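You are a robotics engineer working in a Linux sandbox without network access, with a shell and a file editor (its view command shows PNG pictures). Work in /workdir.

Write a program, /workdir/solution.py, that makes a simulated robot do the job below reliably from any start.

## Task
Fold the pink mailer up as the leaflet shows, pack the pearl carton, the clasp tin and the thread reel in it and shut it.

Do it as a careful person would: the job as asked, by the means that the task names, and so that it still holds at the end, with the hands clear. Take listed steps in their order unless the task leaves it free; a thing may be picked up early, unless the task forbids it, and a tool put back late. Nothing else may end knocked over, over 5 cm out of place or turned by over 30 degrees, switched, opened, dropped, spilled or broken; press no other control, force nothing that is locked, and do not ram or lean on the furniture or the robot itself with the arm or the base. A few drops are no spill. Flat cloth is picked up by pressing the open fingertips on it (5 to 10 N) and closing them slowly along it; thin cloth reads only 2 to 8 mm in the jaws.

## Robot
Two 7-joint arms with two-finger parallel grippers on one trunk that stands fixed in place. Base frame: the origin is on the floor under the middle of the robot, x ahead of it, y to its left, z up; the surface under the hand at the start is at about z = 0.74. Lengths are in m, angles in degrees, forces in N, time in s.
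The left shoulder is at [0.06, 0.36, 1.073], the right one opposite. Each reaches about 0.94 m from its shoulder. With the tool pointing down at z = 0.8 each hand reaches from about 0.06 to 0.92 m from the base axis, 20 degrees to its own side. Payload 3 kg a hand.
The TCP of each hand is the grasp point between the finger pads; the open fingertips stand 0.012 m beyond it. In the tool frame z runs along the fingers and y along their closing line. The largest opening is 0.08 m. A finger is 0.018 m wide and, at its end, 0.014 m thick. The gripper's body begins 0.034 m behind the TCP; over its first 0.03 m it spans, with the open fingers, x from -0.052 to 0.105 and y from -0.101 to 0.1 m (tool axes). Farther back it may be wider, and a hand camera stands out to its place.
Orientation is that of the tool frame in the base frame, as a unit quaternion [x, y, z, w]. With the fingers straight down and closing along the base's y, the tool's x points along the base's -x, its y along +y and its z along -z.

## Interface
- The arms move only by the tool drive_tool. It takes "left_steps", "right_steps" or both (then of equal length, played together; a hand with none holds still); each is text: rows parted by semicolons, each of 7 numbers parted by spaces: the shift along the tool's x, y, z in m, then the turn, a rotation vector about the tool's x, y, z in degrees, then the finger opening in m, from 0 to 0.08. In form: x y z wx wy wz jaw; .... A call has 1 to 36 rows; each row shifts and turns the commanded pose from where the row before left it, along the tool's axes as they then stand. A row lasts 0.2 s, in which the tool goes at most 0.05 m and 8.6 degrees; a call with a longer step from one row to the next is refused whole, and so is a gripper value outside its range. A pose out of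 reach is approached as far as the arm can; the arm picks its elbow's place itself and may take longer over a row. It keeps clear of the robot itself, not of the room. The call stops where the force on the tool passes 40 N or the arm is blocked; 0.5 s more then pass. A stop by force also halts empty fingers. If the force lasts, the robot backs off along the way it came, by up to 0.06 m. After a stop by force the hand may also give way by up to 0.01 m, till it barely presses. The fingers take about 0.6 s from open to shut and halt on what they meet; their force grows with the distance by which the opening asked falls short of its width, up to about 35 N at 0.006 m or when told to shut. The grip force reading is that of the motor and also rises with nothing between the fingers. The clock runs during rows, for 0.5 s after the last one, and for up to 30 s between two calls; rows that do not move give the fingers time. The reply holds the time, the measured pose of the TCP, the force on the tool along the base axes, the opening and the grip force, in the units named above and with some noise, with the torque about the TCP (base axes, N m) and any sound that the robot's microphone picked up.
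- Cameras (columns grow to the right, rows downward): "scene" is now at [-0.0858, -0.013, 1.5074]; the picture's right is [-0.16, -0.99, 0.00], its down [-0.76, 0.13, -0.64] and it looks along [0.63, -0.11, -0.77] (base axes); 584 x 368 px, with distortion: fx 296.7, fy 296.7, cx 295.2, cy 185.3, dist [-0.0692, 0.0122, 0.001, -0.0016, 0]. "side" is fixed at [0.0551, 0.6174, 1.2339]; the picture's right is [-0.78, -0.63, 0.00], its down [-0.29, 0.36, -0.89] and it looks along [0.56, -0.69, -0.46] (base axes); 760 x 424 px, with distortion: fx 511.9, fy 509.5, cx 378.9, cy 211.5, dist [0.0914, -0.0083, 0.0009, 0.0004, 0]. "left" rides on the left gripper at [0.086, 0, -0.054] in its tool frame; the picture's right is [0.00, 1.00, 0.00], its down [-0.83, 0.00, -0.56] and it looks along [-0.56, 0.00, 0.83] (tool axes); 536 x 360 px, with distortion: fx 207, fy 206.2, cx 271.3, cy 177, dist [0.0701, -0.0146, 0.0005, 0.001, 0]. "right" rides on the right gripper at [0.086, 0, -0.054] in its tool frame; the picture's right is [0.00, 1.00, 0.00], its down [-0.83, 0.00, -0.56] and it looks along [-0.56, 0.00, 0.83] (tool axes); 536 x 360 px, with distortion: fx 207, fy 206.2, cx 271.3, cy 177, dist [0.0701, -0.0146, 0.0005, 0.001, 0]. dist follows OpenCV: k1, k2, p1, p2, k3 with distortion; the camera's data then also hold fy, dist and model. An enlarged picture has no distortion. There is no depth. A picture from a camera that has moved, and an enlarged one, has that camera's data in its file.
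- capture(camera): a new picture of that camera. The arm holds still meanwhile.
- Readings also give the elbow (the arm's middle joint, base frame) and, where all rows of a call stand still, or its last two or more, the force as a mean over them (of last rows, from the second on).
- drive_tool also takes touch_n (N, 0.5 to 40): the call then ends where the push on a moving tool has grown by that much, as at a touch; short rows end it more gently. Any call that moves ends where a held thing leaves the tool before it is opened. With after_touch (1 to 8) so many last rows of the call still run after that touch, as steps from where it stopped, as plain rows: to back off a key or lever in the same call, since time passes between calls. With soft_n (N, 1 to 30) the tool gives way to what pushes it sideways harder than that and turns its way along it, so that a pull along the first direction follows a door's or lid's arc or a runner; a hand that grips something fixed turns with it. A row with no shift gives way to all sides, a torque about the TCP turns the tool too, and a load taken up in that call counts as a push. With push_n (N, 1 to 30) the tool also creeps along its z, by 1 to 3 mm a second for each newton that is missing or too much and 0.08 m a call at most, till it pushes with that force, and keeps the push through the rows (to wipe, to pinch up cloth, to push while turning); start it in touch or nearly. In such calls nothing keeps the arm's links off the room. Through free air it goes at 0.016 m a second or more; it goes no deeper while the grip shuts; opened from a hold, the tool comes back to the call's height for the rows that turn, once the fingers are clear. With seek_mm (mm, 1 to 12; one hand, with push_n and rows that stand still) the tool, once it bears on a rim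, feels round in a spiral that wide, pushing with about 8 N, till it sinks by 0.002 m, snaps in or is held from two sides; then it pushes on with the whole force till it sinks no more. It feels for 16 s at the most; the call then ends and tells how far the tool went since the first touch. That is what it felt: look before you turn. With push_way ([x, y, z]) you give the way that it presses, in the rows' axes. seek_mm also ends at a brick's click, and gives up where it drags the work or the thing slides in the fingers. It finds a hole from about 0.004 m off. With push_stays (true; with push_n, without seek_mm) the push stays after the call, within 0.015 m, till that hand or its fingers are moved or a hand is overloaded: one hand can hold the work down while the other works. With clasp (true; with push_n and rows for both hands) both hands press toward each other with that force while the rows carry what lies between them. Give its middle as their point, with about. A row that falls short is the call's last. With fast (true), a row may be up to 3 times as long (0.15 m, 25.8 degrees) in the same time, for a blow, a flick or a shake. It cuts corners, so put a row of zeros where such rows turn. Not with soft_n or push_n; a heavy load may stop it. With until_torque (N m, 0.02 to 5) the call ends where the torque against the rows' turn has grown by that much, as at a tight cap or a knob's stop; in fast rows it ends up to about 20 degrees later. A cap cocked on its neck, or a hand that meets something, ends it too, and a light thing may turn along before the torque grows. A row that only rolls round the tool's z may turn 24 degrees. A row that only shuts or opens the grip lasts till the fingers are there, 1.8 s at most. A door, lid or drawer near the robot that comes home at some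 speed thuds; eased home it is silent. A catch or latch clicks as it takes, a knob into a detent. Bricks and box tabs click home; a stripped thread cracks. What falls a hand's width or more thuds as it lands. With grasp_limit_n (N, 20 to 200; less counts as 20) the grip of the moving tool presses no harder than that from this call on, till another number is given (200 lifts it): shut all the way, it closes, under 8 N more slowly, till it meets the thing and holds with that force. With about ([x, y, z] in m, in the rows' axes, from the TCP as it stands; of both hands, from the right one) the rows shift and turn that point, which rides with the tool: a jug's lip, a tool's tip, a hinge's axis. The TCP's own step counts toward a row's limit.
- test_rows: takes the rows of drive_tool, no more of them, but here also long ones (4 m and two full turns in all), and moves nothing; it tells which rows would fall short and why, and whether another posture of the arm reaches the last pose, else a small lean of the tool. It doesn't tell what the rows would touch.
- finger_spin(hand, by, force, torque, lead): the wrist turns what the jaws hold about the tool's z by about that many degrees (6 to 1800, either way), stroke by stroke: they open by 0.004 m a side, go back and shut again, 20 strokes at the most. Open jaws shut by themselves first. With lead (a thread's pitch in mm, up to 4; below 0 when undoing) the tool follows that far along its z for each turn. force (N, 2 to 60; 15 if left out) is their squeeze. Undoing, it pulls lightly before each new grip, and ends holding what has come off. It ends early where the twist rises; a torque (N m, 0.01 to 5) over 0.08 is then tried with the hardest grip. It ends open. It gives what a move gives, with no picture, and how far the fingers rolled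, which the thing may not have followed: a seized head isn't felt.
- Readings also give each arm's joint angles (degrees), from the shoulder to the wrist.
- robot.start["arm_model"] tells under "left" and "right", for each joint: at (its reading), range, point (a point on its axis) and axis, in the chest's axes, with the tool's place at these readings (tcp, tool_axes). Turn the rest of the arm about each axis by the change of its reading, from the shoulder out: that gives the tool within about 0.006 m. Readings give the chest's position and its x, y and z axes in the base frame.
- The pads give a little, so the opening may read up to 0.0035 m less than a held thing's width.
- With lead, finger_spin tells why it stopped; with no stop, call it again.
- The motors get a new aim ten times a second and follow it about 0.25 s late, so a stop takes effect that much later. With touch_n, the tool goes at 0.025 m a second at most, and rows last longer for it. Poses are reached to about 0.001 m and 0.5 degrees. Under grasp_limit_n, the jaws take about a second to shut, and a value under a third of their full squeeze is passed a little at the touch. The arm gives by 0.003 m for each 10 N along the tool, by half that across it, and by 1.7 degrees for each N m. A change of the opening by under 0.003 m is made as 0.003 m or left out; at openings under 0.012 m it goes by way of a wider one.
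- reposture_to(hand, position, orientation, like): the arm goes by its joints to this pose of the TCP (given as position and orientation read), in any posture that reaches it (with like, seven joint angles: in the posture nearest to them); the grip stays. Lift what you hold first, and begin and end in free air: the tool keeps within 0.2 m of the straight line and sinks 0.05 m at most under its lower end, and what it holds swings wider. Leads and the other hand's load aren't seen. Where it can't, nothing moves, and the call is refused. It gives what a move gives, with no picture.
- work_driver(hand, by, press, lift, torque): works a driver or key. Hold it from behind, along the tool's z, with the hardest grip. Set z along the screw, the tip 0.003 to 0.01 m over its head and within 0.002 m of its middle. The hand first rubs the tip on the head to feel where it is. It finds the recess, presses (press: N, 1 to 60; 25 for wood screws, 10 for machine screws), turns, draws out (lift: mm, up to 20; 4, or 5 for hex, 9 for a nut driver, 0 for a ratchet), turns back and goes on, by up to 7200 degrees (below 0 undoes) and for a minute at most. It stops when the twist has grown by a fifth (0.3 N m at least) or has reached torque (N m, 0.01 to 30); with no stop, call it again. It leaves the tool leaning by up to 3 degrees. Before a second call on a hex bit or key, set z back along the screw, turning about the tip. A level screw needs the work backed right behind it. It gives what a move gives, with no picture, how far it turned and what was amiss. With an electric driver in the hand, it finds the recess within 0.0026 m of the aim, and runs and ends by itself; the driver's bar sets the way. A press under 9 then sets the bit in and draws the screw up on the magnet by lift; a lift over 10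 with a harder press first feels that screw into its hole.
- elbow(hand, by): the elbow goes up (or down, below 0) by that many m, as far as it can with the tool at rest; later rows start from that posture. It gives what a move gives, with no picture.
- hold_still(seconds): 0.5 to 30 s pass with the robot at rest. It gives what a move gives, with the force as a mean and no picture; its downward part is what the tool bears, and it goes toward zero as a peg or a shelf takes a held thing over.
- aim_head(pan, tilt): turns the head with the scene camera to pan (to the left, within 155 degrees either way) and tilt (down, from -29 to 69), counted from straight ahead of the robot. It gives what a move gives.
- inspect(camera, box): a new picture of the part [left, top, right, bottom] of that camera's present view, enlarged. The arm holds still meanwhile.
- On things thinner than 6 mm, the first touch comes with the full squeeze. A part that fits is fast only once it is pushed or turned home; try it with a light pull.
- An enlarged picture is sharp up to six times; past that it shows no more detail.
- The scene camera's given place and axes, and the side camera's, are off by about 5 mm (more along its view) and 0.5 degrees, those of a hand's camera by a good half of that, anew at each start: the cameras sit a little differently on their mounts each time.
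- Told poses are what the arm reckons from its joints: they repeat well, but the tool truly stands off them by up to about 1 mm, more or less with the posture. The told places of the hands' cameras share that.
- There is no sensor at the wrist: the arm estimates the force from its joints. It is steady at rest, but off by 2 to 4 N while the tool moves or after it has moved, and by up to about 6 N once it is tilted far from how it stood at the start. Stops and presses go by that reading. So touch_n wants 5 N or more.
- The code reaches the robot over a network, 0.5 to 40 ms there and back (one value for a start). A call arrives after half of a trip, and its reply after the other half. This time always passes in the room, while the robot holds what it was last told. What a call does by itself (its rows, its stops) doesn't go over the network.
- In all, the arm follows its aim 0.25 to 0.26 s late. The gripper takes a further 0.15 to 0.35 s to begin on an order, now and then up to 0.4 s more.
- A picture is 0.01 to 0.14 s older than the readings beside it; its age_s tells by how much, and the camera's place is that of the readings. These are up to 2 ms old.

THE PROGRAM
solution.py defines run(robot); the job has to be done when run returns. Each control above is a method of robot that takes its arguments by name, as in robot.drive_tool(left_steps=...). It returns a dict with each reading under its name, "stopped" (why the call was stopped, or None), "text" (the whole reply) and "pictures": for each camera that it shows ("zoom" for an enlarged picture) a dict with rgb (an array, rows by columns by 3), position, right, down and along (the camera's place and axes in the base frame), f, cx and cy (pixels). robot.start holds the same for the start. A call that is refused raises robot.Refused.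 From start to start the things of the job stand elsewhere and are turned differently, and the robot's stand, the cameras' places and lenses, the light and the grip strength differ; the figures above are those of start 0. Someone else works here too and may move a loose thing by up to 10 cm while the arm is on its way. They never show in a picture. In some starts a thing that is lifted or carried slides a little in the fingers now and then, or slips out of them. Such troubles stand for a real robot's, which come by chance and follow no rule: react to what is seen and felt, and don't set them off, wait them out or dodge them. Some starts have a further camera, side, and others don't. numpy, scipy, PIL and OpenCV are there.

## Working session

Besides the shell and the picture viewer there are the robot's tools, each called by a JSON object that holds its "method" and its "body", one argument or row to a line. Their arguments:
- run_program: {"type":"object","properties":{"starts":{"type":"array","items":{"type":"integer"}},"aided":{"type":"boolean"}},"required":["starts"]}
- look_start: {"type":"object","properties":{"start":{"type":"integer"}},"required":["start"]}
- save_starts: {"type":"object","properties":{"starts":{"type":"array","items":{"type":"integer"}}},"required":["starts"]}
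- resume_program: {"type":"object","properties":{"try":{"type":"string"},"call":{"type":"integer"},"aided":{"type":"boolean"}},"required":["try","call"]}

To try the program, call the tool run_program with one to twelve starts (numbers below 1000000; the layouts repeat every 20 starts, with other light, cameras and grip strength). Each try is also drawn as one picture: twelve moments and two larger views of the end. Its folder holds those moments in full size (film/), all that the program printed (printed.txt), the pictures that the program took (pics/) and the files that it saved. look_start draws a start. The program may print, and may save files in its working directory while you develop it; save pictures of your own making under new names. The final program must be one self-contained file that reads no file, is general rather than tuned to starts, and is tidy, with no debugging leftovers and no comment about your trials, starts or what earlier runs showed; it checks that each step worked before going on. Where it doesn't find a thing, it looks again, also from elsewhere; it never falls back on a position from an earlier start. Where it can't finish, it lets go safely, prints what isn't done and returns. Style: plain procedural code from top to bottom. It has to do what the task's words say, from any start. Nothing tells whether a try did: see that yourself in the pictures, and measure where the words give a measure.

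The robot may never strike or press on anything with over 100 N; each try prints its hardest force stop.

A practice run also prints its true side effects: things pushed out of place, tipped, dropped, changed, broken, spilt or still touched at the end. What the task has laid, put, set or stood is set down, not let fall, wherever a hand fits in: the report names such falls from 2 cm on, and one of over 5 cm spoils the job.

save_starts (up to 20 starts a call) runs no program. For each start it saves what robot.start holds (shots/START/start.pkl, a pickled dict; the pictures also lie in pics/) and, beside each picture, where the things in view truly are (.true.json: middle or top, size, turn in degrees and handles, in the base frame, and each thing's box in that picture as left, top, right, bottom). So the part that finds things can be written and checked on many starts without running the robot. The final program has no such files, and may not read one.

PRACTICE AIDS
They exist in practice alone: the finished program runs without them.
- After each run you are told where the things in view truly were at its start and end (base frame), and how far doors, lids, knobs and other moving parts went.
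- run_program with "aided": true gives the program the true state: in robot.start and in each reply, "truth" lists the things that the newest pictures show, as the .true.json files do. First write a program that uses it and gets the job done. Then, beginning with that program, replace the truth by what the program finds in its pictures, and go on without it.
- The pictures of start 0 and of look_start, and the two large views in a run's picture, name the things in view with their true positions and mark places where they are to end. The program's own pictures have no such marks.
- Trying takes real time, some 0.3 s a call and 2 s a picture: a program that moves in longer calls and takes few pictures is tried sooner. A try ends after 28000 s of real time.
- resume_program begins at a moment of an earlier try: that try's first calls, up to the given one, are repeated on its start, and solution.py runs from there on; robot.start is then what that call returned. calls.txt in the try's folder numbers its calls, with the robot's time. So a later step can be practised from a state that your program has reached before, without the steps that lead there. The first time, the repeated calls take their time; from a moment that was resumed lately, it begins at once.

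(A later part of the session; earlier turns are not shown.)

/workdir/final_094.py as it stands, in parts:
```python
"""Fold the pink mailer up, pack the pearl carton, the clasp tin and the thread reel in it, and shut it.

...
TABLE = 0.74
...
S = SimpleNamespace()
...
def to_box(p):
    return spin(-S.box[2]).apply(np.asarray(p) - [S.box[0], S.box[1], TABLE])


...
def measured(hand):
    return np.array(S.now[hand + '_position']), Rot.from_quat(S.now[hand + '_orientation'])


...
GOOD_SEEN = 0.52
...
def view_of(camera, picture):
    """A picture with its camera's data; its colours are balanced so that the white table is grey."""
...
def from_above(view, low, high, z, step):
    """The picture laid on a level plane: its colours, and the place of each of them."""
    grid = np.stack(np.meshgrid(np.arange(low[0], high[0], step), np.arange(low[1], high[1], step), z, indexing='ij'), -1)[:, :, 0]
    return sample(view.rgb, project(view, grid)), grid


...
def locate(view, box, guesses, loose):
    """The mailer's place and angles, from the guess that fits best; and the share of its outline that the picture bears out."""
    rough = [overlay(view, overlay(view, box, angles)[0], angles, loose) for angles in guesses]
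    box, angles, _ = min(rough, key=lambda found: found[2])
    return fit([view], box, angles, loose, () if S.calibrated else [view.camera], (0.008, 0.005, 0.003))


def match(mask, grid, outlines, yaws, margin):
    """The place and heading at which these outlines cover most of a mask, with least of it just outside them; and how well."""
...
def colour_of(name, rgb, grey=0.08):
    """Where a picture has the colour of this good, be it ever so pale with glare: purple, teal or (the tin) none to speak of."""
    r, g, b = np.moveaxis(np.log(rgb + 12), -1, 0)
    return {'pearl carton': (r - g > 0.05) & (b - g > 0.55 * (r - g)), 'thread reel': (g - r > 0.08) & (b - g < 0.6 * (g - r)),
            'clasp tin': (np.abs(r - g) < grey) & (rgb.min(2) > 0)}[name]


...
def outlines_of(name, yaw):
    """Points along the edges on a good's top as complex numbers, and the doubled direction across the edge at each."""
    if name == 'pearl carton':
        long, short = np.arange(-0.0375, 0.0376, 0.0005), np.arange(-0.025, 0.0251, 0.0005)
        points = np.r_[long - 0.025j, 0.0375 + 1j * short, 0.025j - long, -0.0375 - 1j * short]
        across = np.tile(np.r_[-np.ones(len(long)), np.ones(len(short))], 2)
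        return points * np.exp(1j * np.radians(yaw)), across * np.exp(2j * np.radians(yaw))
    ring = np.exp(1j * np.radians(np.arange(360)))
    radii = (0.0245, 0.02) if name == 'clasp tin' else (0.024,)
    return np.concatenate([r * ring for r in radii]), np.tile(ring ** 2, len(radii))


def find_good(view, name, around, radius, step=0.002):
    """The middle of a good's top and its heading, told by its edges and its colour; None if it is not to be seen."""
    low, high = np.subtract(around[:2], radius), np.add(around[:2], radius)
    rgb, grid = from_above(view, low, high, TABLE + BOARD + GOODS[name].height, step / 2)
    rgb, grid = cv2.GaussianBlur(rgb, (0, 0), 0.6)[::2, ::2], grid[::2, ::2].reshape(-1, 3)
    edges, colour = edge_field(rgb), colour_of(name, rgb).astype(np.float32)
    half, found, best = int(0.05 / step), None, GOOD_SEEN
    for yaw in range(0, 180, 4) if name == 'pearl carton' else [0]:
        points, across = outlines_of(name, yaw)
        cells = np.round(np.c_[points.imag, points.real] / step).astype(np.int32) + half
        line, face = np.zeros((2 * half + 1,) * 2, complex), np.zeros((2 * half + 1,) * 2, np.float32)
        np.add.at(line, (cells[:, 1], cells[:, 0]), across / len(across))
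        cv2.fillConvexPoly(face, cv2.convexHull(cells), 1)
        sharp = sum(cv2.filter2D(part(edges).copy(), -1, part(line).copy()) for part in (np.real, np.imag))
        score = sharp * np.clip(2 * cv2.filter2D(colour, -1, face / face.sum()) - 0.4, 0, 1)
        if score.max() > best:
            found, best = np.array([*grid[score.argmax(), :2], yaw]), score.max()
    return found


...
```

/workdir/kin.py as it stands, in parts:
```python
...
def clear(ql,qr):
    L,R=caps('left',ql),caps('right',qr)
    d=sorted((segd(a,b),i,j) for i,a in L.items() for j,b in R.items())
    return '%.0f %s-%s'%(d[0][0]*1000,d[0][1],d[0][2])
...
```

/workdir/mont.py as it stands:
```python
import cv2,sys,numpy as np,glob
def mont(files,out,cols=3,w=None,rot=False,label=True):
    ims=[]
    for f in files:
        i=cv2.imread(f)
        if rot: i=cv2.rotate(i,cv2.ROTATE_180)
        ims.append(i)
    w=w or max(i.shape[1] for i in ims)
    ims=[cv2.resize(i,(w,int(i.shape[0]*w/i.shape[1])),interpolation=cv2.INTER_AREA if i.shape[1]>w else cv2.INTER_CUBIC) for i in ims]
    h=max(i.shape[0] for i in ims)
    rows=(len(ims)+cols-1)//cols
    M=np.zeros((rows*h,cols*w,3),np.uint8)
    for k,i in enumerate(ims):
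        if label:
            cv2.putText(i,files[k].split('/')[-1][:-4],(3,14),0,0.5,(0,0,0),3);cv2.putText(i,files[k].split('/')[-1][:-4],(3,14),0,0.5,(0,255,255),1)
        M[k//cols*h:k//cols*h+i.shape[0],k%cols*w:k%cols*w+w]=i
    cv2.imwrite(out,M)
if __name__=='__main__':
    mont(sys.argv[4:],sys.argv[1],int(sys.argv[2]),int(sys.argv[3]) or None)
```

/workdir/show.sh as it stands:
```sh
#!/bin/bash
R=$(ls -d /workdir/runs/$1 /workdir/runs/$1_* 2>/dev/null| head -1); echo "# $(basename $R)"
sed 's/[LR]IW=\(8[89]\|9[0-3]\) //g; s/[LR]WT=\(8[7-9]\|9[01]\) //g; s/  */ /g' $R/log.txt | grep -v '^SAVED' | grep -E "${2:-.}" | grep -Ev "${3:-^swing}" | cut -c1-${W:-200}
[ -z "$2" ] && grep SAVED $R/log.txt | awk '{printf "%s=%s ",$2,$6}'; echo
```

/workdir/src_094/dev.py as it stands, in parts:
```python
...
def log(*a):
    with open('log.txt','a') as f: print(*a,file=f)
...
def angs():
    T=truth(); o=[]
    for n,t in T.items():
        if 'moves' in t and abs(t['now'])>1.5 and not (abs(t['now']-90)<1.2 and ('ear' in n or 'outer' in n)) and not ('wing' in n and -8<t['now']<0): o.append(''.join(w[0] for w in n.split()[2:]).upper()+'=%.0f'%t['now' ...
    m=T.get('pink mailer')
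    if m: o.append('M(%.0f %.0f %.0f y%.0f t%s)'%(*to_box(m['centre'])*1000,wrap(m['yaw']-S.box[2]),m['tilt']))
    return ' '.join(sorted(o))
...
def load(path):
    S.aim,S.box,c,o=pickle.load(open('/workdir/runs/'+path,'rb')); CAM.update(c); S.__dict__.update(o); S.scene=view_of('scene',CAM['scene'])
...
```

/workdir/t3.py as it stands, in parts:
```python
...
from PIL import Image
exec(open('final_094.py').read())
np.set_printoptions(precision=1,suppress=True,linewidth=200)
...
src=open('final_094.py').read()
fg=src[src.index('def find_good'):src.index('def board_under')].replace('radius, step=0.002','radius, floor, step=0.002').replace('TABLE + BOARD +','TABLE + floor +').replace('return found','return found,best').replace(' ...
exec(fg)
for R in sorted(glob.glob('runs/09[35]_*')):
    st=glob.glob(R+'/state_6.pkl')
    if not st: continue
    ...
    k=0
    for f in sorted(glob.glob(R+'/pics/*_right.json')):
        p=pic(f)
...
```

View /workdir/runs/096_start116/film.png

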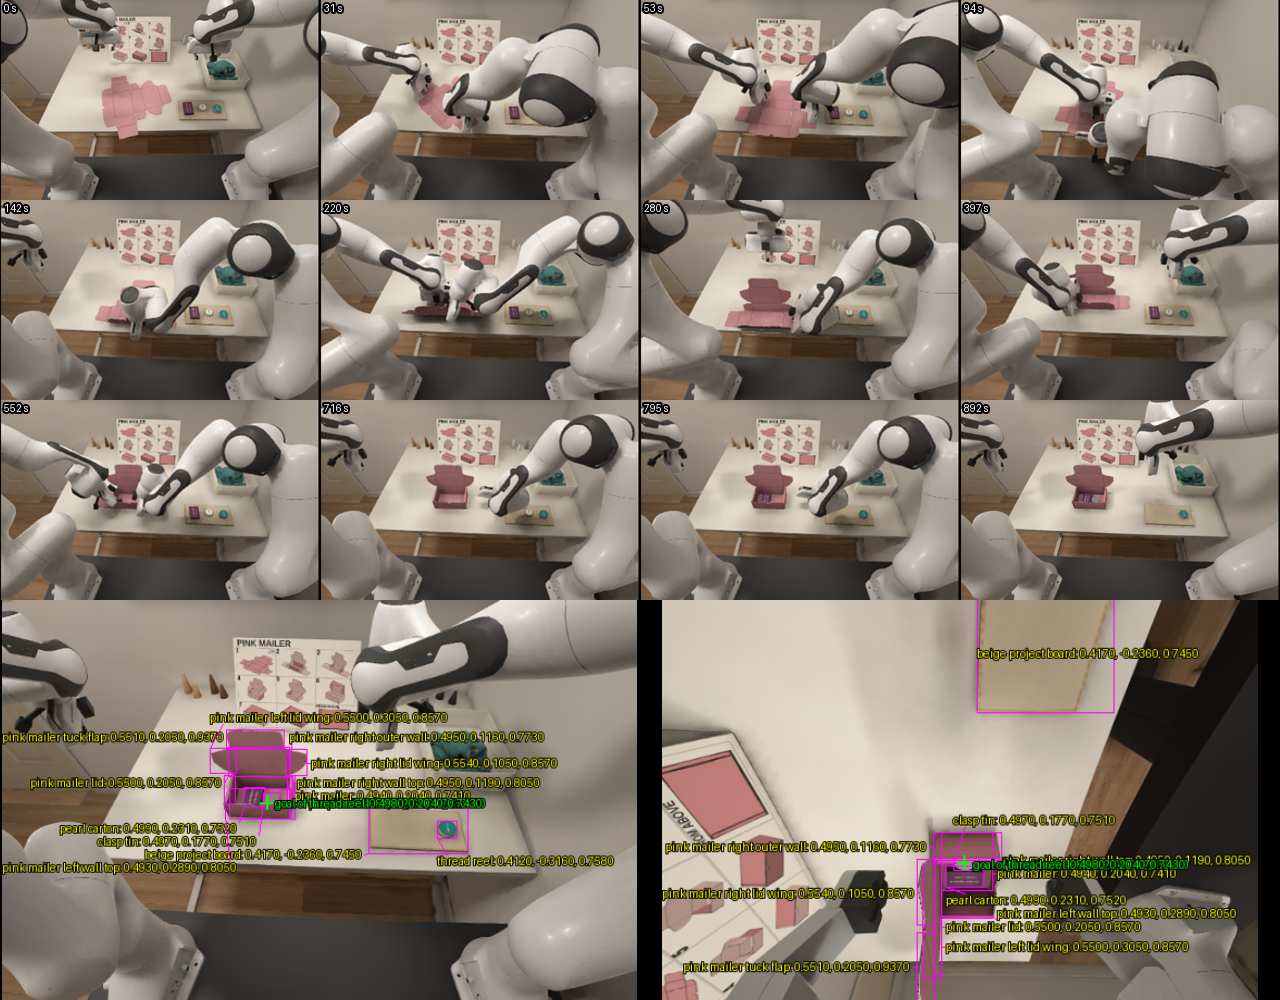

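```bash
cd /workdir && W=175 ./show.sh 096_start113 | sed -n '/pack the thread/,$p' | grep -v "^J \|^LOOK put" | sed 's/ l\[-4[0-9. -]*\] F\[[-0-9 ]*\] g[0-9.]*//; s/BW=89 //; s/FW=89 //'| tail -n +15 | grep -E "TEXT|abort|INSIDE|GOOD|==|side|LOOK|l12|l48|l80|SAB|down" | cut -c1-150; echo; W=330 ./show.sh 096_start108 | sed -n '/== shut the lid/,$p' | grep -E "TROUBLE|abort|^l[0-9]|side|down|off" | sed 's/the force on the tool passed its limit//; s/(the readings.*measured one//; s/ r\[[0-9. -]*\] F\[[-0-9 ]*\] g[0-9.]*//' | cut -c1-140; ls runs/096_start116/pics | grep right.png | tr '\n' ' '; ls runs/096_start115/pics | grep png | head -24 | tr '\n' ' '; grep -n "" runs/096_start115/calls.txt | sed -n 52,70p | tr '\n' ';'
```

```text
GOOD thread reel 0.94 [490.4 -35.6 0. ] [492.4 -33.6 0. ] (array([500., -32., 748.]), 56.0)
TEXT 399 stopped in row 4 (right hand): the held thing left the tool; the commanded pose is now the measured one
abort r[260.3 0.1 50.4] F[-0 -0 -2] g40.3 M(1 0 1 y0 t0) RLW=-8 
LOOK 0.85 [494. 204.6 -89.4] err [ 0. -1.6 0.4]
INSIDE thread reel 0.00 (array([498., -51., 748.]), 78.0)
GOOD thread reel 0.93 [491. -50. 0.] [493. -58. 0.] (array([498., -51., 748.]), 78.0)
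INSIDE thread reel 1.00 (array([497., 233., 769.]), 34.0)
== fold the flap and the right wing t=974
LOOK 0.82 [495.1 206.4 -89.5] err [-2.1 -1.4 -0.5] L 2 T 38 RW 160
== fold the left wing t=1042
LOOK 0.85 [495.2 208.1 -89.6] err [-2.2 -1.1 -0.4] L 1 LW 98
== shut the lid t=1098
l12 l[0.7 1.9 149.6] F[-1 -1 10] g65.9 BW=91 L=18 LLW=98 M(1 -2 1 y-0 t0) RLW=98 TF=116 
l48 l[0.2 -34.8 100.3] F[1 1 6] g65.5 BW=91 FW=90 L=41 LLW=98 M(2 2 1 y-0 t0) RLW=98 TF=115 
l80 l[0.5 23.4 73.8] F[-1 1 4] g78.8 BW=91 L=74 LLW=98 M(2 2 1 y-0 t0) RLW=98 TF=102 
SABOTAGE ('shut the lid', 'l80') 1
abort l[0.5 23.4 73.8] F[-1 1 4] g78.8 r[407.9 2.3 240.1] F[-0 -1 1] g39.6 BW=91 L=74 LLW=98 M(2 2 1 y-0 t0) RLW=98 TF=102 
LOOK 0.79 [497.5 207.3 -89.4] err [-0.5 -1.3 -0.6]
side 76.35649406052804
l80 l[0.1 22.5 71.8] F[-1 -1 2] g78.7 BW=91 L=86 LLW=98 M(2 0 1 y0 t0) RLW=98 TF=94 
down l[0.1 -13.6 64.3] F[-3 -3 14] g78.1 L=92 LLW=98 M(2 1 1 y0 t0) RLW=98 TF=88 
LOOK 0.90 [499.2 206.2 -89.3] err [-0.2 -1.2 0.3]
side 90.7160313180078

l12 l[0.1 1.8 148.8] F[-1 0 4] g66.4 BW=91 L=15 LLW=96 M(-0 1 1 y-1 t0) RLW=97 TF=112 
l30 l[0.5 -19.2 126.8] F[0 2 2] g66.4 BW=91 FW=89 L=22 LLW=96 M(-0 1 1 y-1 t0) RLW=97 TF=116 
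l48 l[0.8 -34.9 100.6] F[-0 1 4] g66.4 BW=91 FW=89 L=40 LLW=96 M(-0 1 1 y0 t0) RLW=97 TF=116 
l56 l[0.5 -38.7 87.7] F[-1 1 5] g66.8 BW=91 FW=89 L=49 LLW=96 M(-0 2 1 y0 t0) RLW=97 TF=116 
l64 l[0.2 -40.9 74.6] F[-1 0 6] g66.4 BW=91 FW=89 L=58 LLW=96 M(-0 3 1 y0 t0) RLW=97 TF=114 
l80 l[0.4 22.9 73.9] F[-0 -0 3] g80.0 BW=91 FW=89 L=75 LLW=96 M(-0 2 1 y0 t0) RLW=97 TF=101 
l96 l[0.4 24.2 72.1] F[-2 -5 22] g79.2 BW=90 FW=89 L=79 LLW=96 M(-0 2 1 y0 t0) RLW=97 TF=98 
off l[0.3 -12.9 79.1] F[-0 1 -0] g80.0 FW=89 L=79 LLW=96 M(-0 -4 1 y1 t0) RLW=97 TF=99 
TROUBLE stopped in row 7 (left hand):  at 44 N  ['shut:1390', 'press_lid:1269', 'go:1543', 'go:162']
abort l[0.1 -10.1 78.2] F[-1 1 3] g80.0 FW=89 L=80 LLW=96 M(-0 -3 1 y0 t0) RLW=97 TF=98 
side 79.13600014379904
TROUBLE stopped in row 5 (left hand):  at 41 N  ['shut:1390', 'press_lid:1263', 'go:1543', 'go:162']
abort l[0.1 33.5 93.5] F[-1 -1 5] g67.2 BW=90 FW=89 L=79 LLW=96 M(-0 1 1 y-1 t0) RLW=98 TF=98 
side 79.42764905113842
TROUBLE stopped in row 4 (left hand):  at 82 N  ['shut:1390', 'press_lid:1263', 'go:1543', 'go:162']
abort l[-0.6 32.9 94.1] F[-0 -1 4] g67.2 BW=90 FW=89 L=79 LLW=96 M(-0 1 1 y-0 t0) RLW=97 TF=98 
side 79.4144190539157
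TROUBLE stopped in row 5 (left hand):  at 52 N  ['shut:1390', 'press_lid:1263', 'go:1543', 'go:162']
abort l[-0.4 33.7 94.0] F[1 -1 6] g67.2 BW=90 FW=89 L=79 LLW=96 M(-1 1 1 y-0 t0) RLW=97 TF=99 
side 79.33488834980595
TROUBLE four tries to shut the lid have failed ['job:1583', 'insist:1519']
abort l[-425.2 -13.8 240.0] F[-0 0 -2] g67.2 LLW=96 M(-0 0 1 y-0 t0) RLW=98 
000_right.png 049_right.png 053_right.png 056_right.png 321_right.png 337_right.png 348_right.png 361_right.png 365_right.png 381_right.png 392_right.png 396_right.png 400_right.png 404_right.png 412_right.png 417_right.png 421_right.png 425_right.png 429_right.png 438_right.png 443_right.png 456_right.png 461_right.png 465_right.png 468_right.png 471_right.png 000_left.png 000_right.png 000_scene.png 000_side.png 002_scene.png 003_zoom.png 004_zoom.png 005_zoom.png 009_zoom.png 010_zoom.png 021_zoom.png 031_zoom.png 042_zoom.png 052_zoom.png 053_zoom.png 064_zoom.png 065_scene.png 066_zoom.png 070_right.png 073_right.png 077_right.png 080_zoom.png 090_zoom.png 097_zoom.png 52:52 85.4 s inspect;53:53 89.4 s reposture_to;54:54 90.4 s hold_still;55:55 90.4 s capture;56:56 93.5 s reposture_to;57:57 94.5 s hold_still;58:58 94.5 s capture;59:59 97.4 s reposture_to;60:60 98.4 s hold_still;61:61 98.4 s capture;62:62 103.9 s reposture_to;63:63 103.9 s inspect;64:64 108.9 s reposture_to;65:65 114.5 s reposture_to;66:66 115.8 s drive_tool;67:67 116.9 s drive_tool;68:68 118.0 s drive_tool;69:69 120.5 s drive_tool;70:70 123.0 s drive_tool;
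```

```bash
cd /workdir && python3 mont.py pics/a.png 3 536 runs/096_start116/pics/{365,392,443,456}_right.png runs/096_start115/pics/090_zoom.png runs/096_start108/pics/$(ls runs/096_start108/pics | grep right.png | tail -6 | head -1); python3 - <<'E'
exec(open('/workdir/kin.py').read())
print(clear([-34, 40, 55, 149, -38, 39, -122],[107, 36, -28, 141, -1, -11, 84]))
E
grep -h -B3 "^a110" runs/093_start*/log.txt | grep -E "^a110" | cut -c1-120; grep -h "^swing" runs/096_start115/log.txt | sed -n 1,16p | cut -c1-90
```

```text
67 block-block
a110     l[20.3 -7.2 3.5] F[-1 3 13] g39.8 r[39.0 -38.8 50.9] F[0 -3 1] FW=105 M(1 3 1 y-0 t0) 
a110     l[20.1 -7.9 3.2] F[-1 2 12] g40.2 r[39.4 -38.6 50.4] F[0 -5 4] FW=107 M(-1 2 1 y-0 t0) 
a110     l[19.5 -7.5 3.2] F[-3 2 12] g40.5 r[38.8 -39.5 50.0] F[-1 -5 4] FW=107 M(1 0 1 y-0 t0) 
a110     l[20.6 -7.9 2.8] F[2 3 12] g40.0 r[39.6 -39.0 50.8] F[2 -4 2] FW=106 M(-0 2 1 y-0 t0) 
a110     l[20.3 -6.7 3.0] F[-0 4 12] g40.3 r[39.3 -39.0 50.5] F[-1 -4 3] FW=105 M(-2 2 1 y-0 t0) 
a110     l[20.3 -6.7 3.0] F[-1 2 13] g39.9 r[39.5 -39.0 50.5] F[2 -3 4] FW=104 M(-1 4 1 y-0 t0) 
a110     l[20.2 -7.9 3.1] F[-0 1 13] g40.3 r[39.3 -39.6 49.7] F[1 -5 2] FW=108 M(1 1 1 y0 t0) 
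a110     l[20.4 -7.7 3.3] F[-1 -0 12] g39.9 r[39.2 -38.6 50.2] F[1 -4 4] FW=106 M(0 2 1 y-0 t0) 
a110     l[19.8 -7.8 3.1] F[-2 3 12] g40.3 r[39.1 -39.5 50.4] F[4 -4 2] FW=106 M(1 2 1 y-0 t0) 
a110     l[20.7 -7.0 3.7] F[-1 2 9] g39.6 r[39.3 -38.9 51.1] F[2 -4 3] FW=104 M(-0 5 1 y0 t0) 
a110     l[19.8 -7.1 3.2] F[-2 2 12] g40.5 r[39.5 -38.9 50.7] F[2 -3 4] FW=105 M(-1 3 1 y0 t0) 
a110     l[20.1 -7.4 2.9] F[-1 3 14] g40.0 r[39.2 -38.6 49.6] F[1 -2 1] FW=106 M(-0 3 1 y0 t0) 
swing left [ 58. -16. -87. 131. -21.  51. -75.] err [-0.3  0.2  0.2] M(-1 -11 1 y0 t0)
swing right [ 63. -10. -43. 140.  -9.  48. -63.] err [ 0.2 -0.1  0.1] M(-1 -11 1 y0 t0)
swing left [ 59. -17. -88. 131. -21.  52. -75.] err [ 0.  -0.3  0. ] M(-13 -13 2 y-36 t0)
swing right [ 63. -10. -43. 140.  -9.  48. -63.] err [ 0.2 -0.1  0.2] M(-13 -13 2 y-36 t0)
swing left [ 59. -16. -88. 131. -21.  52. -76.] err [ 0.  -0.3 -0.6] M(-30 -5 2 y-26 t0)
swing right [ 63. -10. -43. 140.  -9.  48. -63.] err [-0.2 -0.1  0.2] M(-30 -5 2 y-26 t0)
swing left [ 59. -17. -88. 131. -22.  52. -75.] err [-0.3  0.  -0.5] M(-27 5 2 y-28 t0)
swing right [ 62. -10. -42. 140.  -9.  48. -64.] err [0.2 0.  0.3] M(-27 5 2 y-28 t0)
swing left [ 59. -16. -88. 131. -21.  51. -75.] err [-0.2  0.1  0. ] M(-11 -10 2 y-6 t0)
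swing right [ 60. -10. -40. 140.  -8.  48. -64.] err [-0.1 -0.6 -0.4] M(-11 -10 2 y-6 t0)
swing left [ 59. -17. -88. 131. -21.  52. -75.] err [-0.2  0.2  0.4] M(98 -75 2 y-0 t0)
swing right [ 63. -10. -43. 140.  -9.  48. -63.] err [ 0.4 -0.7  0.4] M(98 -75 2 y-0 t0)
swing right [ 16.  21.  51. 116. -20.  53.  77.] err [0.8 0.2 0.3] M(1 -5 2 y0 t0)
swing right [ -3.  18.  59. 121. -20.  51. -22.] err [-0.3  0.5 -0.2] M(1 -5 2 y0 t0)
swing right [  22.   30.   36.   98.  -20.   59. -115.] err [-0.3 -0.1  0. ] M(1 -5 2 y0 t
swing right [ 63. -10. -43. 140.  -9.  48. -63.] err [-0.2  0.1  0.1] M(0 1 2 y0 t0)
```

View /workdir/pics/a.png

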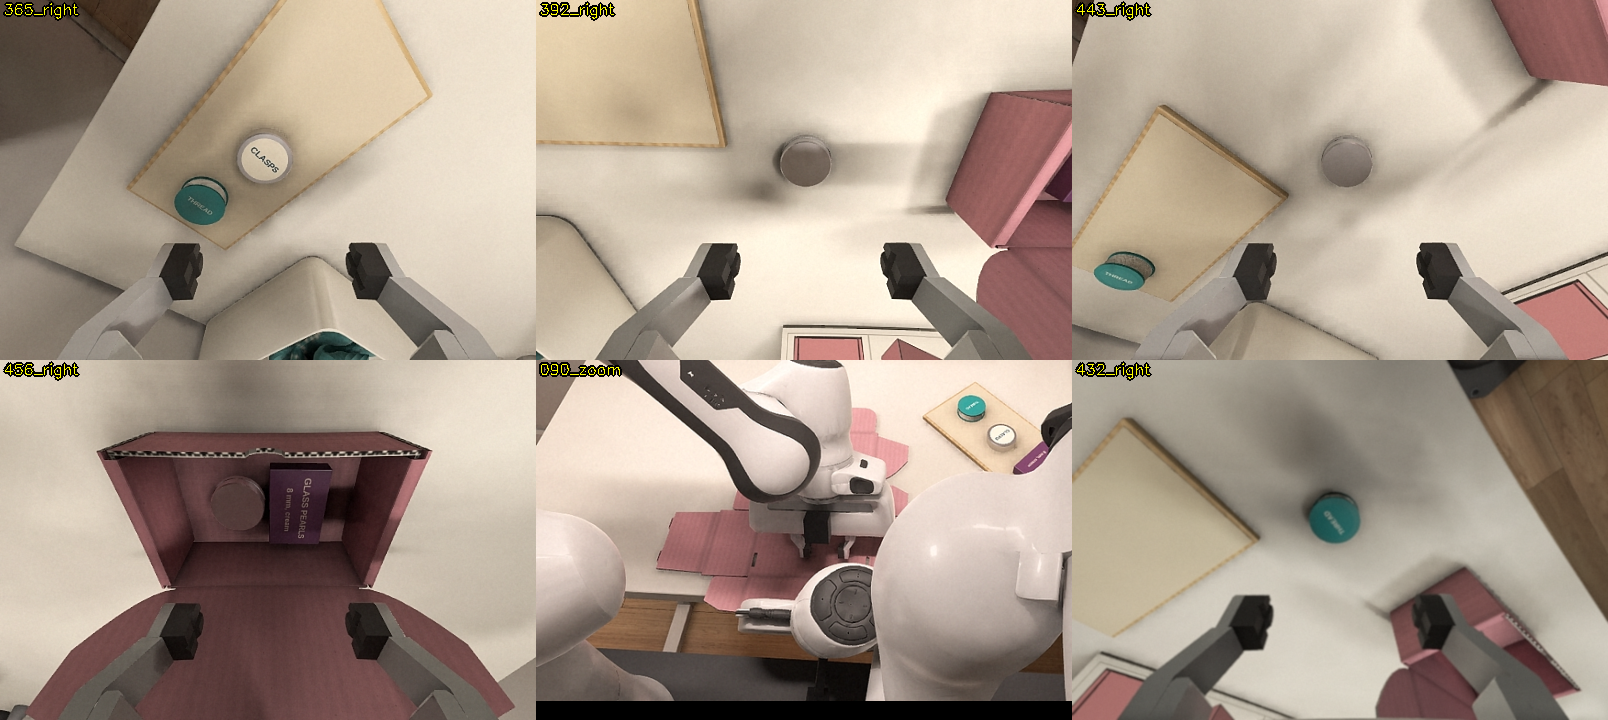

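```bash
cd /workdir && cat > t4.py <<'E'
import sys,glob,json,pickle,re,numpy as np
from PIL import Image
exec(open('final_094.py').read())
np.set_printoptions(precision=2,suppress=True,linewidth=200)
def pic(f):
    p=json.load(open(f)); p['rgb']=np.array(Image.open(f.replace('.json','.png')).convert('RGB')); return p
res={0:[],1:[]}
for R in sorted(glob.glob('runs/09[356]_*')):
    st=glob.glob(R+'/state_6.pkl')
    if not st: continue
    S.mounts=pickle.load(open(st[0],'rb'))[3]['mounts']
    G=[];box=None
    for l in open(R+'/log.txt'):
        m=re.match(r'LOOK \w* ?[\d.]+ \[(.*?)\]',l)
        if m: box=np.array([float(v) for v in m[1].split()])/[1000,1000,1]
        m=re.match(r'INSIDE (\w+ \w+) ([\d.]+) .*array\(\[(.*?)\]\)',l)
        if m: G.append((m[1],np.array([float(v) for v in m[3].split(',')])/1000,box))
    F=[f for f in sorted(glob.glob(R+'/pics/*_right.json')) if abs(json.load(open(f))['position'][2]-0.928)<0.0015]
    if len(F)!=len(G): print(R,len(F),len(G)); continue
    tin=0
    for f,(name,t,box) in zip(F,G):
        S.box=box
        if name=='clasp tin': tin=int((np.abs(to_box(t)[:2])<(0.08,0.05)).all())
        if name=='thread reel': continue
        rgb, grid = from_above(view_of('right',pic(f)), S.box[:2] - 0.1, S.box[:2] + 0.1, TABLE + 0.025, 0.002)
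        inside = (np.abs(to_box(grid.reshape(-1, 3))[:, :2]) < (0.06, 0.03)).all(1)
        res[tin].append([cv2.blur(colour_of('clasp tin', rgb, g).astype(np.float32), (12, 12)).ravel()[inside].max() for g in (0.2,0.25,0.3,0.35,0.4)])
print('no tin',len(res[0])); print(np.sort(res[0],0)[-5:]); print('tin',len(res[1])); print(np.sort(res[1],0)[:4])
E
python3 t4.py
cat > t5.py <<'E'
import sys,glob,json,pickle,re,numpy as np
from PIL import Image
src=open('final_094.py').read().replace('radii = (0.0245, 0.02) if','radii = RADII if').replace('None, GOOD_SEEN','None, 0').replace('    return found\n','    return found,best\n')
exec(src)
np.set_printoptions(precision=2,suppress=True,linewidth=200)
def pic(f):
    p=json.load(open(f)); p['rgb']=np.array(Image.open(f.replace('.json','.png')).convert('RGB')); return p
V=[(0.0245,0.02),(0.0245,0.0235,0.02),(0.0235,),(0.023,)]
R='runs/096_start116'; S.mounts=pickle.load(open(R+'/state_6.pkl','rb'))[3]['mounts']
for n in ('365_right','392_right','417_right','443_right'):
    v=view_of('right',pic(f'{R}/pics/{n}.json'))
    print(n,*['%s %.2f'%(a[:2]*1000,s) for RADII in V for a,s in [(globals().update(RADII=RADII),find_good(v,'clasp tin',(0.47,-0.12),0.18))[1]]])
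for f in sorted(glob.glob(R+'/pics/3[89]*zoom.json')):
    v=view_of('scene',pic(f))
    print(f[-14:],*['%s %.2f'%(a[:2]*1000,s) for RADII in V for a,s in [(globals().update(RADII=RADII),find_good(v,'clasp tin',(0.6,-0.15),0.33))[1]]])
print('false alarms with the tin packed: best scores in the search view')
for R in sorted(glob.glob('runs/09[56]_*')):
    if not glob.glob(R+'/state_6.pkl'): continue
    d=pickle.load(open(R+'/state_6.pkl','rb'))[3]; S.mounts=d['mounts']
    f=sorted(glob.glob(R+'/pics/*zoom.json'))[0]; ref=pic(sorted(glob.glob(R+'/pics/*zoom.json'))[1])
    for f in sorted(glob.glob(R+'/pics/*zoom.json'))[1:2]+[f for f in sorted(glob.glob(R+'/pics/*zoom.json'))[5:] if abs(json.load(open(f))['f']-ref['f'])<1 and np.allclose(json.load(open(f))['along'],ref['along'],atol=0.01)][-1:]:
        v=view_of('scene',pic(f))
        print(R[5:],f[-13:-5],*['%s %.2f'%(np.round(a[:2]*1000),s) for RADII in V for a,s in [(globals().update(RADII=RADII),find_good(v,'clasp tin',(d['edge']+0.27,-0.15),0.33))[1]]])
E
python3 t5.py
```

```text
no tin 43
[[0.24 0.36 0.97 1.   1.  ]
 [0.25 0.39 0.97 1.   1.  ]
 [0.27 0.39 0.97 1.   1.  ]
 [0.29 0.39 0.98 1.   1.  ]
 [0.32 0.41 1.   1.   1.  ]]
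tin 22
[[0.29 1.   1.   1.   1.  ]
 [1.   1.   1.   1.   1.  ]
 [1.   1.   1.   1.   1.  ]
 [1.   1.   1.   1.   1.  ]]
365_right [ 422. -234.] 0.84 [ 422. -234.] 0.83 [ 422. -234.] 0.81 [ 420. -234.] 0.88
392_right [490. -34.] 0.47 [490. -34.] 0.52 [492. -36.] 0.67 [492. -36.] 0.59
417_right [498. -36.] 0.41 [498. -36.] 0.44 [498. -38.] 0.50 [496. -36.] 0.58
443_right [494. -28.] 0.58 [494. -28.] 0.62 [492. -26.] 0.77 [492. -28.] 0.70
/383_zoom.json [492.  34.] 0.74 [492.  34.] 0.75 [492.  34.] 0.76 [494.  34.] 0.82
/393_zoom.json [492. -30.] 0.63 [492. -30.] 0.65 [492. -30.] 0.69 [492. -30.] 0.77
/397_zoom.json [492. -30.] 0.62 [492. -30.] 0.64 [492. -30.] 0.69 [492. -30.] 0.76
false alarms with the tin packed: best scores in the search view
095_start80 004_zoom [ 547. -242.] 0.85 [ 549. -242.] 0.83 [ 549. -242.] 0.81 [ 551. -242.] 0.85
095_start81 004_zoom [ 443. -280.] 0.79 [ 443. -280.] 0.79 [ 443. -280.] 0.81 [ 443. -280.] 0.84
095_start82 004_zoom [ 561. -184.] 0.79 [ 561. -184.] 0.75 [ 563. -182.] 0.68 [ 563. -182.] 0.80
095_start93 004_zoom [ 365. -342.] 0.79 [ 365. -342.] 0.77 [ 365. -342.] 0.74 [ 367. -342.] 0.83
095_start93 460_zoom [701. -92.] 0.44 [701. -92.] 0.44 [749. 134.] 0.46 [647. -30.] 0.48
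096_start100 004_zoom [ 549. -242.] 0.75 [ 551. -242.] 0.70 [ 551. -242.] 0.72 [ 551. -242.] 0.74
096_start101 004_zoom [ 441. -280.] 0.74 [ 443. -282.] 0.69 [ 439. -280.] 0.69 [ 445. -282.] 0.71
096_start101 446_zoom [711. 114.] 0.46 [711. 114.] 0.46 [ 637. -100.] 0.46 [699. 114.] 0.51
096_start108 004_zoom [ 723. -172.] 0.83 [ 723. -172.] 0.77 [ 725. -174.] 0.76 [ 725. -174.] 0.86
096_start113 004_zoom [ 365. -344.] 0.80 [ 365. -344.] 0.77 [ 367. -344.] 0.74 [ 367. -342.] 0.81
096_start115 004_zoom [ 539. -116.] 0.87 [ 541. -116.] 0.79 [ 543. -116.] 0.80 [ 543. -116.] 0.84
096_start115 500_zoom [537.  78.] 0.41 [537.  82.] 0.40 [625. -28.] 0.47 [535.  80.] 0.50
096_start116 004_zoom [ 425. -234.] 0.77 [ 425. -234.] 0.73 [ 427. -234.] 0.70 [ 427. -234.] 0.79
096_start116 458_zoom [643. -94.] 0.45 [643. -94.] 0.45 [709. 118.] 0.51 [711. 120.] 0.53
```

```bash
cd /workdir && python3 - <<'E'
s=open('t4.py').read()
s=s.replace("        res[tin].append","        P=np.log(rgb+12); P=(P[...,0]-P[...,1]).ravel(); ref=np.median(P[(np.abs(to_box(grid.reshape(-1, 3))[:, :2]) < (0.085, 0.05)).all(1)])\n        res[tin].append").replace("for g in (0.2,0.25,0.3,0.35,0.4)]","for g in ref*np.array((0.5,0.55,0.6,0.65,0.7,0.75,0.8))]+[ref]")
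open('t4.py','w').write(s)
E
python3 t4.py
cat > t6.py <<'E'
import sys,glob,json,pickle,re,numpy as np
from PIL import Image
exec(open('final_094.py').read())
np.set_printoptions(precision=1,suppress=True,linewidth=200)
def pic(f):
    p=json.load(open(f)); p['rgb']=np.array(Image.open(f.replace('.json','.png')).convert('RGB')); return p
S.calibrated=True
for R in ['runs/096_start100','runs/096_start113','runs/096_start108','runs/096_start101','runs/093_start42','runs/093_start48','runs/093_start56']:
    _,box,_,d=pickle.load(open(R+'/state_11.pkl','rb')); S.mounts=d['mounts']; A=d['angles']
    F=sorted(glob.glob(R+'/pics/*.json'))
    side=[k for k,f in enumerate(F) if 'right' in f and json.load(open(f))['position'][2]<0.88 and k>5][0]
    for loose in ((),['lid'],['lid','tuck']):
        b,a,sh=locate(view_of('scene',pic(F[side-1])),box,[{**A,'lid':90,'tuck':88},A],loose)
        o=[]
        for G,L in ((((90, 88), (55, 70), (0, 41)),['lid']),(((90, 88), (55, 70), (25,65),(0, 41)),['lid'])):
            b2,a2,sh2=locate(view_of('right',pic(F[side])),b,[{**a,'lid':l,'tuck':t} for l,t in G],L); o+=['side %.0f (%.2f)'%(a2['lid'],sh2)]
        print(R[5:],loose,'%.2f'%sh,b*[1000,1000,1],'%.0f %.0f'%(a['lid'],a['tuck']),*o)
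E
python3 t6.py
```

```text
no tin 43
[[0.12 0.18 0.25 0.31 0.33 0.36 0.4  0.37]
 [0.12 0.19 0.25 0.31 0.33 0.37 0.41 0.38]
 [0.12 0.19 0.27 0.31 0.35 0.38 0.41 0.38]
 [0.14 0.19 0.28 0.33 0.35 0.39 0.44 0.38]
 [0.15 0.22 0.29 0.34 0.35 0.39 0.44 0.39]]
tin 22
[[0.17 0.19 0.28 0.6  0.96 1.   1.   0.3 ]
 [0.17 0.4  0.9  1.   1.   1.   1.   0.31]
 [1.   1.   1.   1.   1.   1.   1.   0.31]
 [1.   1.   1.   1.   1.   1.   1.   0.31]]
096_start100 () 0.61 [483.3 198.6 -90.4] 90 88 side 20 (0.56) side 21 (0.77)
096_start100 ['lid'] 0.84 [483.3 198.6 -90.4] 22 39 side 20 (0.78) side 21 (0.74)
096_start100 ['lid', 'tuck'] 0.88 [483.4 198.7 -90.4] 22 66 side 20 (0.76) side 21 (0.75)
096_start113 () 0.79 [497.5 207.3 -89.4] 90 88 side 76 (0.84) side 76 (0.84)
096_start113 ['lid'] 0.87 [497.3 207.3 -89.5] 175 88 side 76 (0.87) side 76 (0.87)
096_start113 ['lid', 'tuck'] 0.86 [497.3 207.3 -89.5] 175 88 side 76 (0.85) side 76 (0.85)
096_start108 () 0.88 [523.4 194.7 -88.4] 90 88 side 79 (0.78) side 79 (0.78)
096_start108 ['lid'] 0.87 [523.7 194.7 -88.4] 159 88 side 79 (0.79) side 79 (0.79)
096_start108 ['lid', 'tuck'] 0.88 [523.7 194.7 -88.4] 159 88 side 79 (0.80) side 79 (0.80)
096_start101 () 0.77 [492.6 207.2 -89. ] 90 88 side 91 (0.77) side 91 (0.77)
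096_start101 ['lid'] 0.91 [492.3 207.2 -88.8] 174 88 side 90 (0.78) side 90 (0.78)
096_start101 ['lid', 'tuck'] 0.90 [492.3 207.1 -88.9] 174 87 side 91 (0.77) side 91 (0.77)
093_start42 () 0.82 [534.2 206.  -90.3] 90 88 side 91 (0.87) side 91 (0.87)
093_start42 ['lid'] 0.91 [533.9 206.  -90.2] 183 88 side 91 (0.86) side 91 (0.86)
093_start42 ['lid', 'tuck'] 0.89 [533.9 206.  -90.2] 183 88 side 91 (0.87) side 91 (0.87)
093_start48 () 0.80 [537.3 190.6 -90.5] 90 88 side 92 (0.81) side 92 (0.81)
093_start48 ['lid'] 0.92 [537.2 190.5 -90.6] 176 88 side 174 (0.62) side 174 (0.62)
093_start48 ['lid', 'tuck'] 0.92 [537.2 190.5 -90.6] 176 88 side 174 (0.62) side 174 (0.62)
093_start56 () 0.74 [495.7 203.  -90.8] 90 88 side 92 (0.75) side 92 (0.75)
093_start56 ['lid'] 0.88 [495.5 202.9 -90.9] 174 88 side 92 (0.74) side 92 (0.74)
093_start56 ['lid', 'tuck'] 0.89 [495.5 203.  -90.8] 174 88 side 91 (0.78) side 91 (0.78)
```

```bash
cd /workdir && for s in 115 101 108; do W=150 ./show.sh 096_start$s | sed -n '/pack the pearl/,/== fold the flap/p' | grep -E "^(GOOD|INSIDE|TROUBLE|SAB|on top|drawn|floor)" | sed 's/array//; s/ M(.*//; s/stopped in row . (right hand): the force on the tool changed.*/TOUCH/'; done
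```

```text
GOOD pearl carton 0.84 [ 489. -168. 140.] [ 487. -176. 140.] (([ 488., -178., 759.]), 138.0)
floor r[433.9 -1.4 10.6] F[-0 -4 8] g70.2
SABOTAGE pearl carton 0.2
TROUBLE forced drop ['pack:1153']
INSIDE pearl carton 0.00 (([492., 57., 749.]), 180.0)
on top r[202.9 -9.1 18.2] F[1 -2 6] BW=89 FW=89
drawn r[239.3 -9.3 18.5] F[-4 -1 7] BW=89 FW=89
GOOD pearl carton 0.76 [480.6 17.7 0. ] [480.6 19.7 0. ] (([491., 19., 749.]), -180.0)
floor r[238.0 -8.4 7.6] F[-1 -1 0] g69.1 BW=89 FW=89
INSIDE pearl carton 0.96 (([497., 292., 752.]), -180.0)
GOOD clasp tin 0.74 [ 543. -108. 0.] [ 541. -116. 0.] (([ 542., -118., 758.]), 134.0)
TROUBLE TOUCH
INSIDE clasp tin 0.10 (([ 534., -148., 758.]), 134.0)
GOOD clasp tin 0.52 [ 531. -146. 0.] None (([ 534., -148., 758.]), 134.0)
GOOD clasp tin 0.67 [ 533. -146. 0.] [ 533. -146. 0.] (([ 534., -148., 758.]), 134.0)
floor r[409.4 50.1 10.6] F[-1 -4 8] g69.8
SABOTAGE clasp tin 0.125
TROUBLE forced drop ['pack:1153']
INSIDE clasp tin 0.08 (([492., 140., 748.]), 133.0)
on top r[126.7 -5.7 17.9] F[2 -2 7] g0.7 BW=89 FW=89
drawn r[239.7 -5.9 17.9] F[-2 -1 7] BW=89 FW=89
GOOD clasp tin 0.54 [481.1 25. 0. ] [483.1 25. 0. ] (([490., 27., 748.]), 133.0)
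floor r[239.9 -3.1 7.6] F[-1 -2 1] g69.1 BW=89 FW=89
INSIDE clasp tin 1.00 (([491., 233., 751.]), 88.0)
GOOD thread reel 0.93 [607. -58. 0.] [605. -68. 0.] (([606., -69., 758.]), 134.0)
floor r[330.9 121.4 10.6] F[-0 -2 6] g67.0 BW=89
SABOTAGE thread reel 0.18
TROUBLE forced drop ['pack:1153']
INSIDE thread reel 0.00 (([491., 85., 748.]), 178.0)
on top r[172.9 -6.6 17.4] F[1 -2 7] BW=89 FW=89
drawn r[239.1 -6.7 17.7] F[-3 -2 8] BW=89 FW=89
GOOD thread reel 0.95 [480.2 18.6 0. ] [480.2 20.6 0. ] (([491., 21., 748.]), 179.0)
floor r[238.0 -5.3 7.3] F[-0 -2 1] g68.4 BW=89 FW=89
INSIDE thread reel 1.00 (([495., 287., 769.]), 178.0)
GOOD pearl carton 0.84 [ 441. -356. 4.] [ 445. -362. 4.] (([ 445., -362., 759.]), -175.0)
floor r[563.6 -57.4 10.2] F[3 -2 8] g69.8
SABOTAGE pearl carton 0.1
TROUBLE forced drop ['pack:1153']
INSIDE pearl carton 0.00 (([498., 60., 749.]), 173.0)
on top r[147.0 -3.2 17.8] F[1 -1 3] BW=89 FW=89
drawn r[239.7 -3.2 17.7] F[-5 -0 2] BW=89 FW=89
GOOD pearl carton 0.80 [491.6 -33.3 172. ] [491.6 -33.3 172. ] (([499., -33., 749.]), 173.0)
floor r[239.7 -2.1 7.5] F[0 1 1] g69.4 BW=89 FW=89
INSIDE pearl carton 1.00 (([495., 237., 752.]), 180.0)
GOOD clasp tin 0.79 [ 433. -276. 0.] [ 439. -282. 0.] (([ 439., -282., 758.]), -179.0)
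floor r[489.0 -55.7 10.2] F[1 -2 8] g70.1
SABOTAGE clasp tin 0.14
TROUBLE forced drop ['pack:1153']
INSIDE clasp tin 0.08 (([496., 67., 748.]), -134.0)
on top r[145.6 -4.0 16.9] F[3 0 2] BW=89 FW=89
drawn r[239.7 -3.2 16.9] F[-1 2 2] BW=89 FW=89
GOOD clasp tin 0.63 [489.1 -28.9 0. ] [491.1 -30.9 0. ] (([497., -28., 748.]), -134.0)
floor r[241.7 -0.7 7.4] F[0 0 -1] g69.0 BW=89 FW=89
INSIDE clasp tin 1.00 (([493., 180., 751.]), -135.0)
GOOD thread reel 0.94 [ 441. -196. 0.] [ 447. -202. 0.] (([ 446., -202., 758.]), -179.0)
TROUBLE TOUCH
INSIDE thread reel 0.00 (([ 431., -263., 758.]), 180.0)
GOOD thread reel 0.92 [ 435. -262. 0.] [ 431. -262. 0.] (([ 431., -263., 758.]), 180.0)
floor r[467.5 -64.4 10.5] F[-1 -3 7] g67.4
SABOTAGE thread reel 0.09
TROUBLE forced drop ['pack:1153']
INSIDE thread reel 0.00 (([494., -27., 748.]), -180.0)
GOOD thread reel 0.92 [487. -26. 0.] [489. -34. 0.] (([494., -27., 748.]), -180.0)
floor r[240.1 -4.3 7.6] F[0 0 1] g67.0 BW=89 FW=89
INSIDE thread reel 1.00 (([495., 234., 769.]), 136.0)
GOOD pearl carton 0.81 [ 817. -188. 84.] [ 803. -184. 84.] (([ 802., -183., 759.]), -96.0)
floor r[381.9 273.8 10.8] F[0 -2 7] g70.0
SABOTAGE pearl carton 0.05
TROUBLE forced drop ['pack:1153']
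INSIDE pearl carton 1.00 (([532., 149., 752.]), -180.0)
GOOD clasp tin 0.78 [ 737. -180. 0.] [ 723. -174. 0.] (([ 722., -173., 758.]), -100.0)
floor r[373.2 192.7 10.6] F[-0 -2 6] g69.6
SABOTAGE clasp tin 0.1
TROUBLE forced drop ['pack:1153']
INSIDE clasp tin 0.32 (([519., 13., 748.]), 21.0)
on top r[187.5 -21.5 17.4] F[0 0 6] BW=89 FW=89
drawn r[239.0 -21.4 17.3] F[-2 0 5] BW=89 FW=89
GOOD clasp tin 0.60 [509.1 -40.8 0. ] [511.1 -42.8 0. ] (([519., -39., 748.]), 21.0)
floor r[241.9 -19.4 7.7] F[-1 1 0] g69.2 BW=89 FW=89
INSIDE clasp tin 1.00 (([533., 165., 769.]), 22.0)
GOOD thread reel 0.94 [ 659. -156. 0.] [ 645. -152. 0.] (([ 646., -150., 758.]), -100.0)
floor r[351.8 114.2 10.9] F[1 -2 7] g69.6 BW=89
TROUBLE the thread reel is not in the jaws ['pack:1150']
INSIDE thread reel 0.00 (([ 724., -150., 758.]), -101.0)
GOOD thread reel 0.91 [ 725. -150. 0.] [ 725. -152. 0.] (([ 724., -150., 758.]), -101.0)
floor r[348.3 193.2 10.8] F[1 -2 6] g67.2
SABOTAGE thread reel 0.21
TROUBLE forced drop ['pack:1153']
INSIDE thread reel 0.00 (([533., -15., 748.]), -101.0)
on top r[209.0 -8.4 17.7] F[1 -2 6] BW=89 FW=89
drawn r[239.8 -8.1 17.5] F[-1 0 4] BW=89 FW=89
GOOD thread reel 0.90 [523.3 -45.2 0. ] [527.3 -51.2 0. ] (([534., -44., 748.]), -100.0)
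floor r[245.4 -4.0 7.5] F[-1 -1 1] g68.0 BW=89 FW=89
INSIDE thread reel 1.00 (([532., 223., 751.]), -144.0)
```

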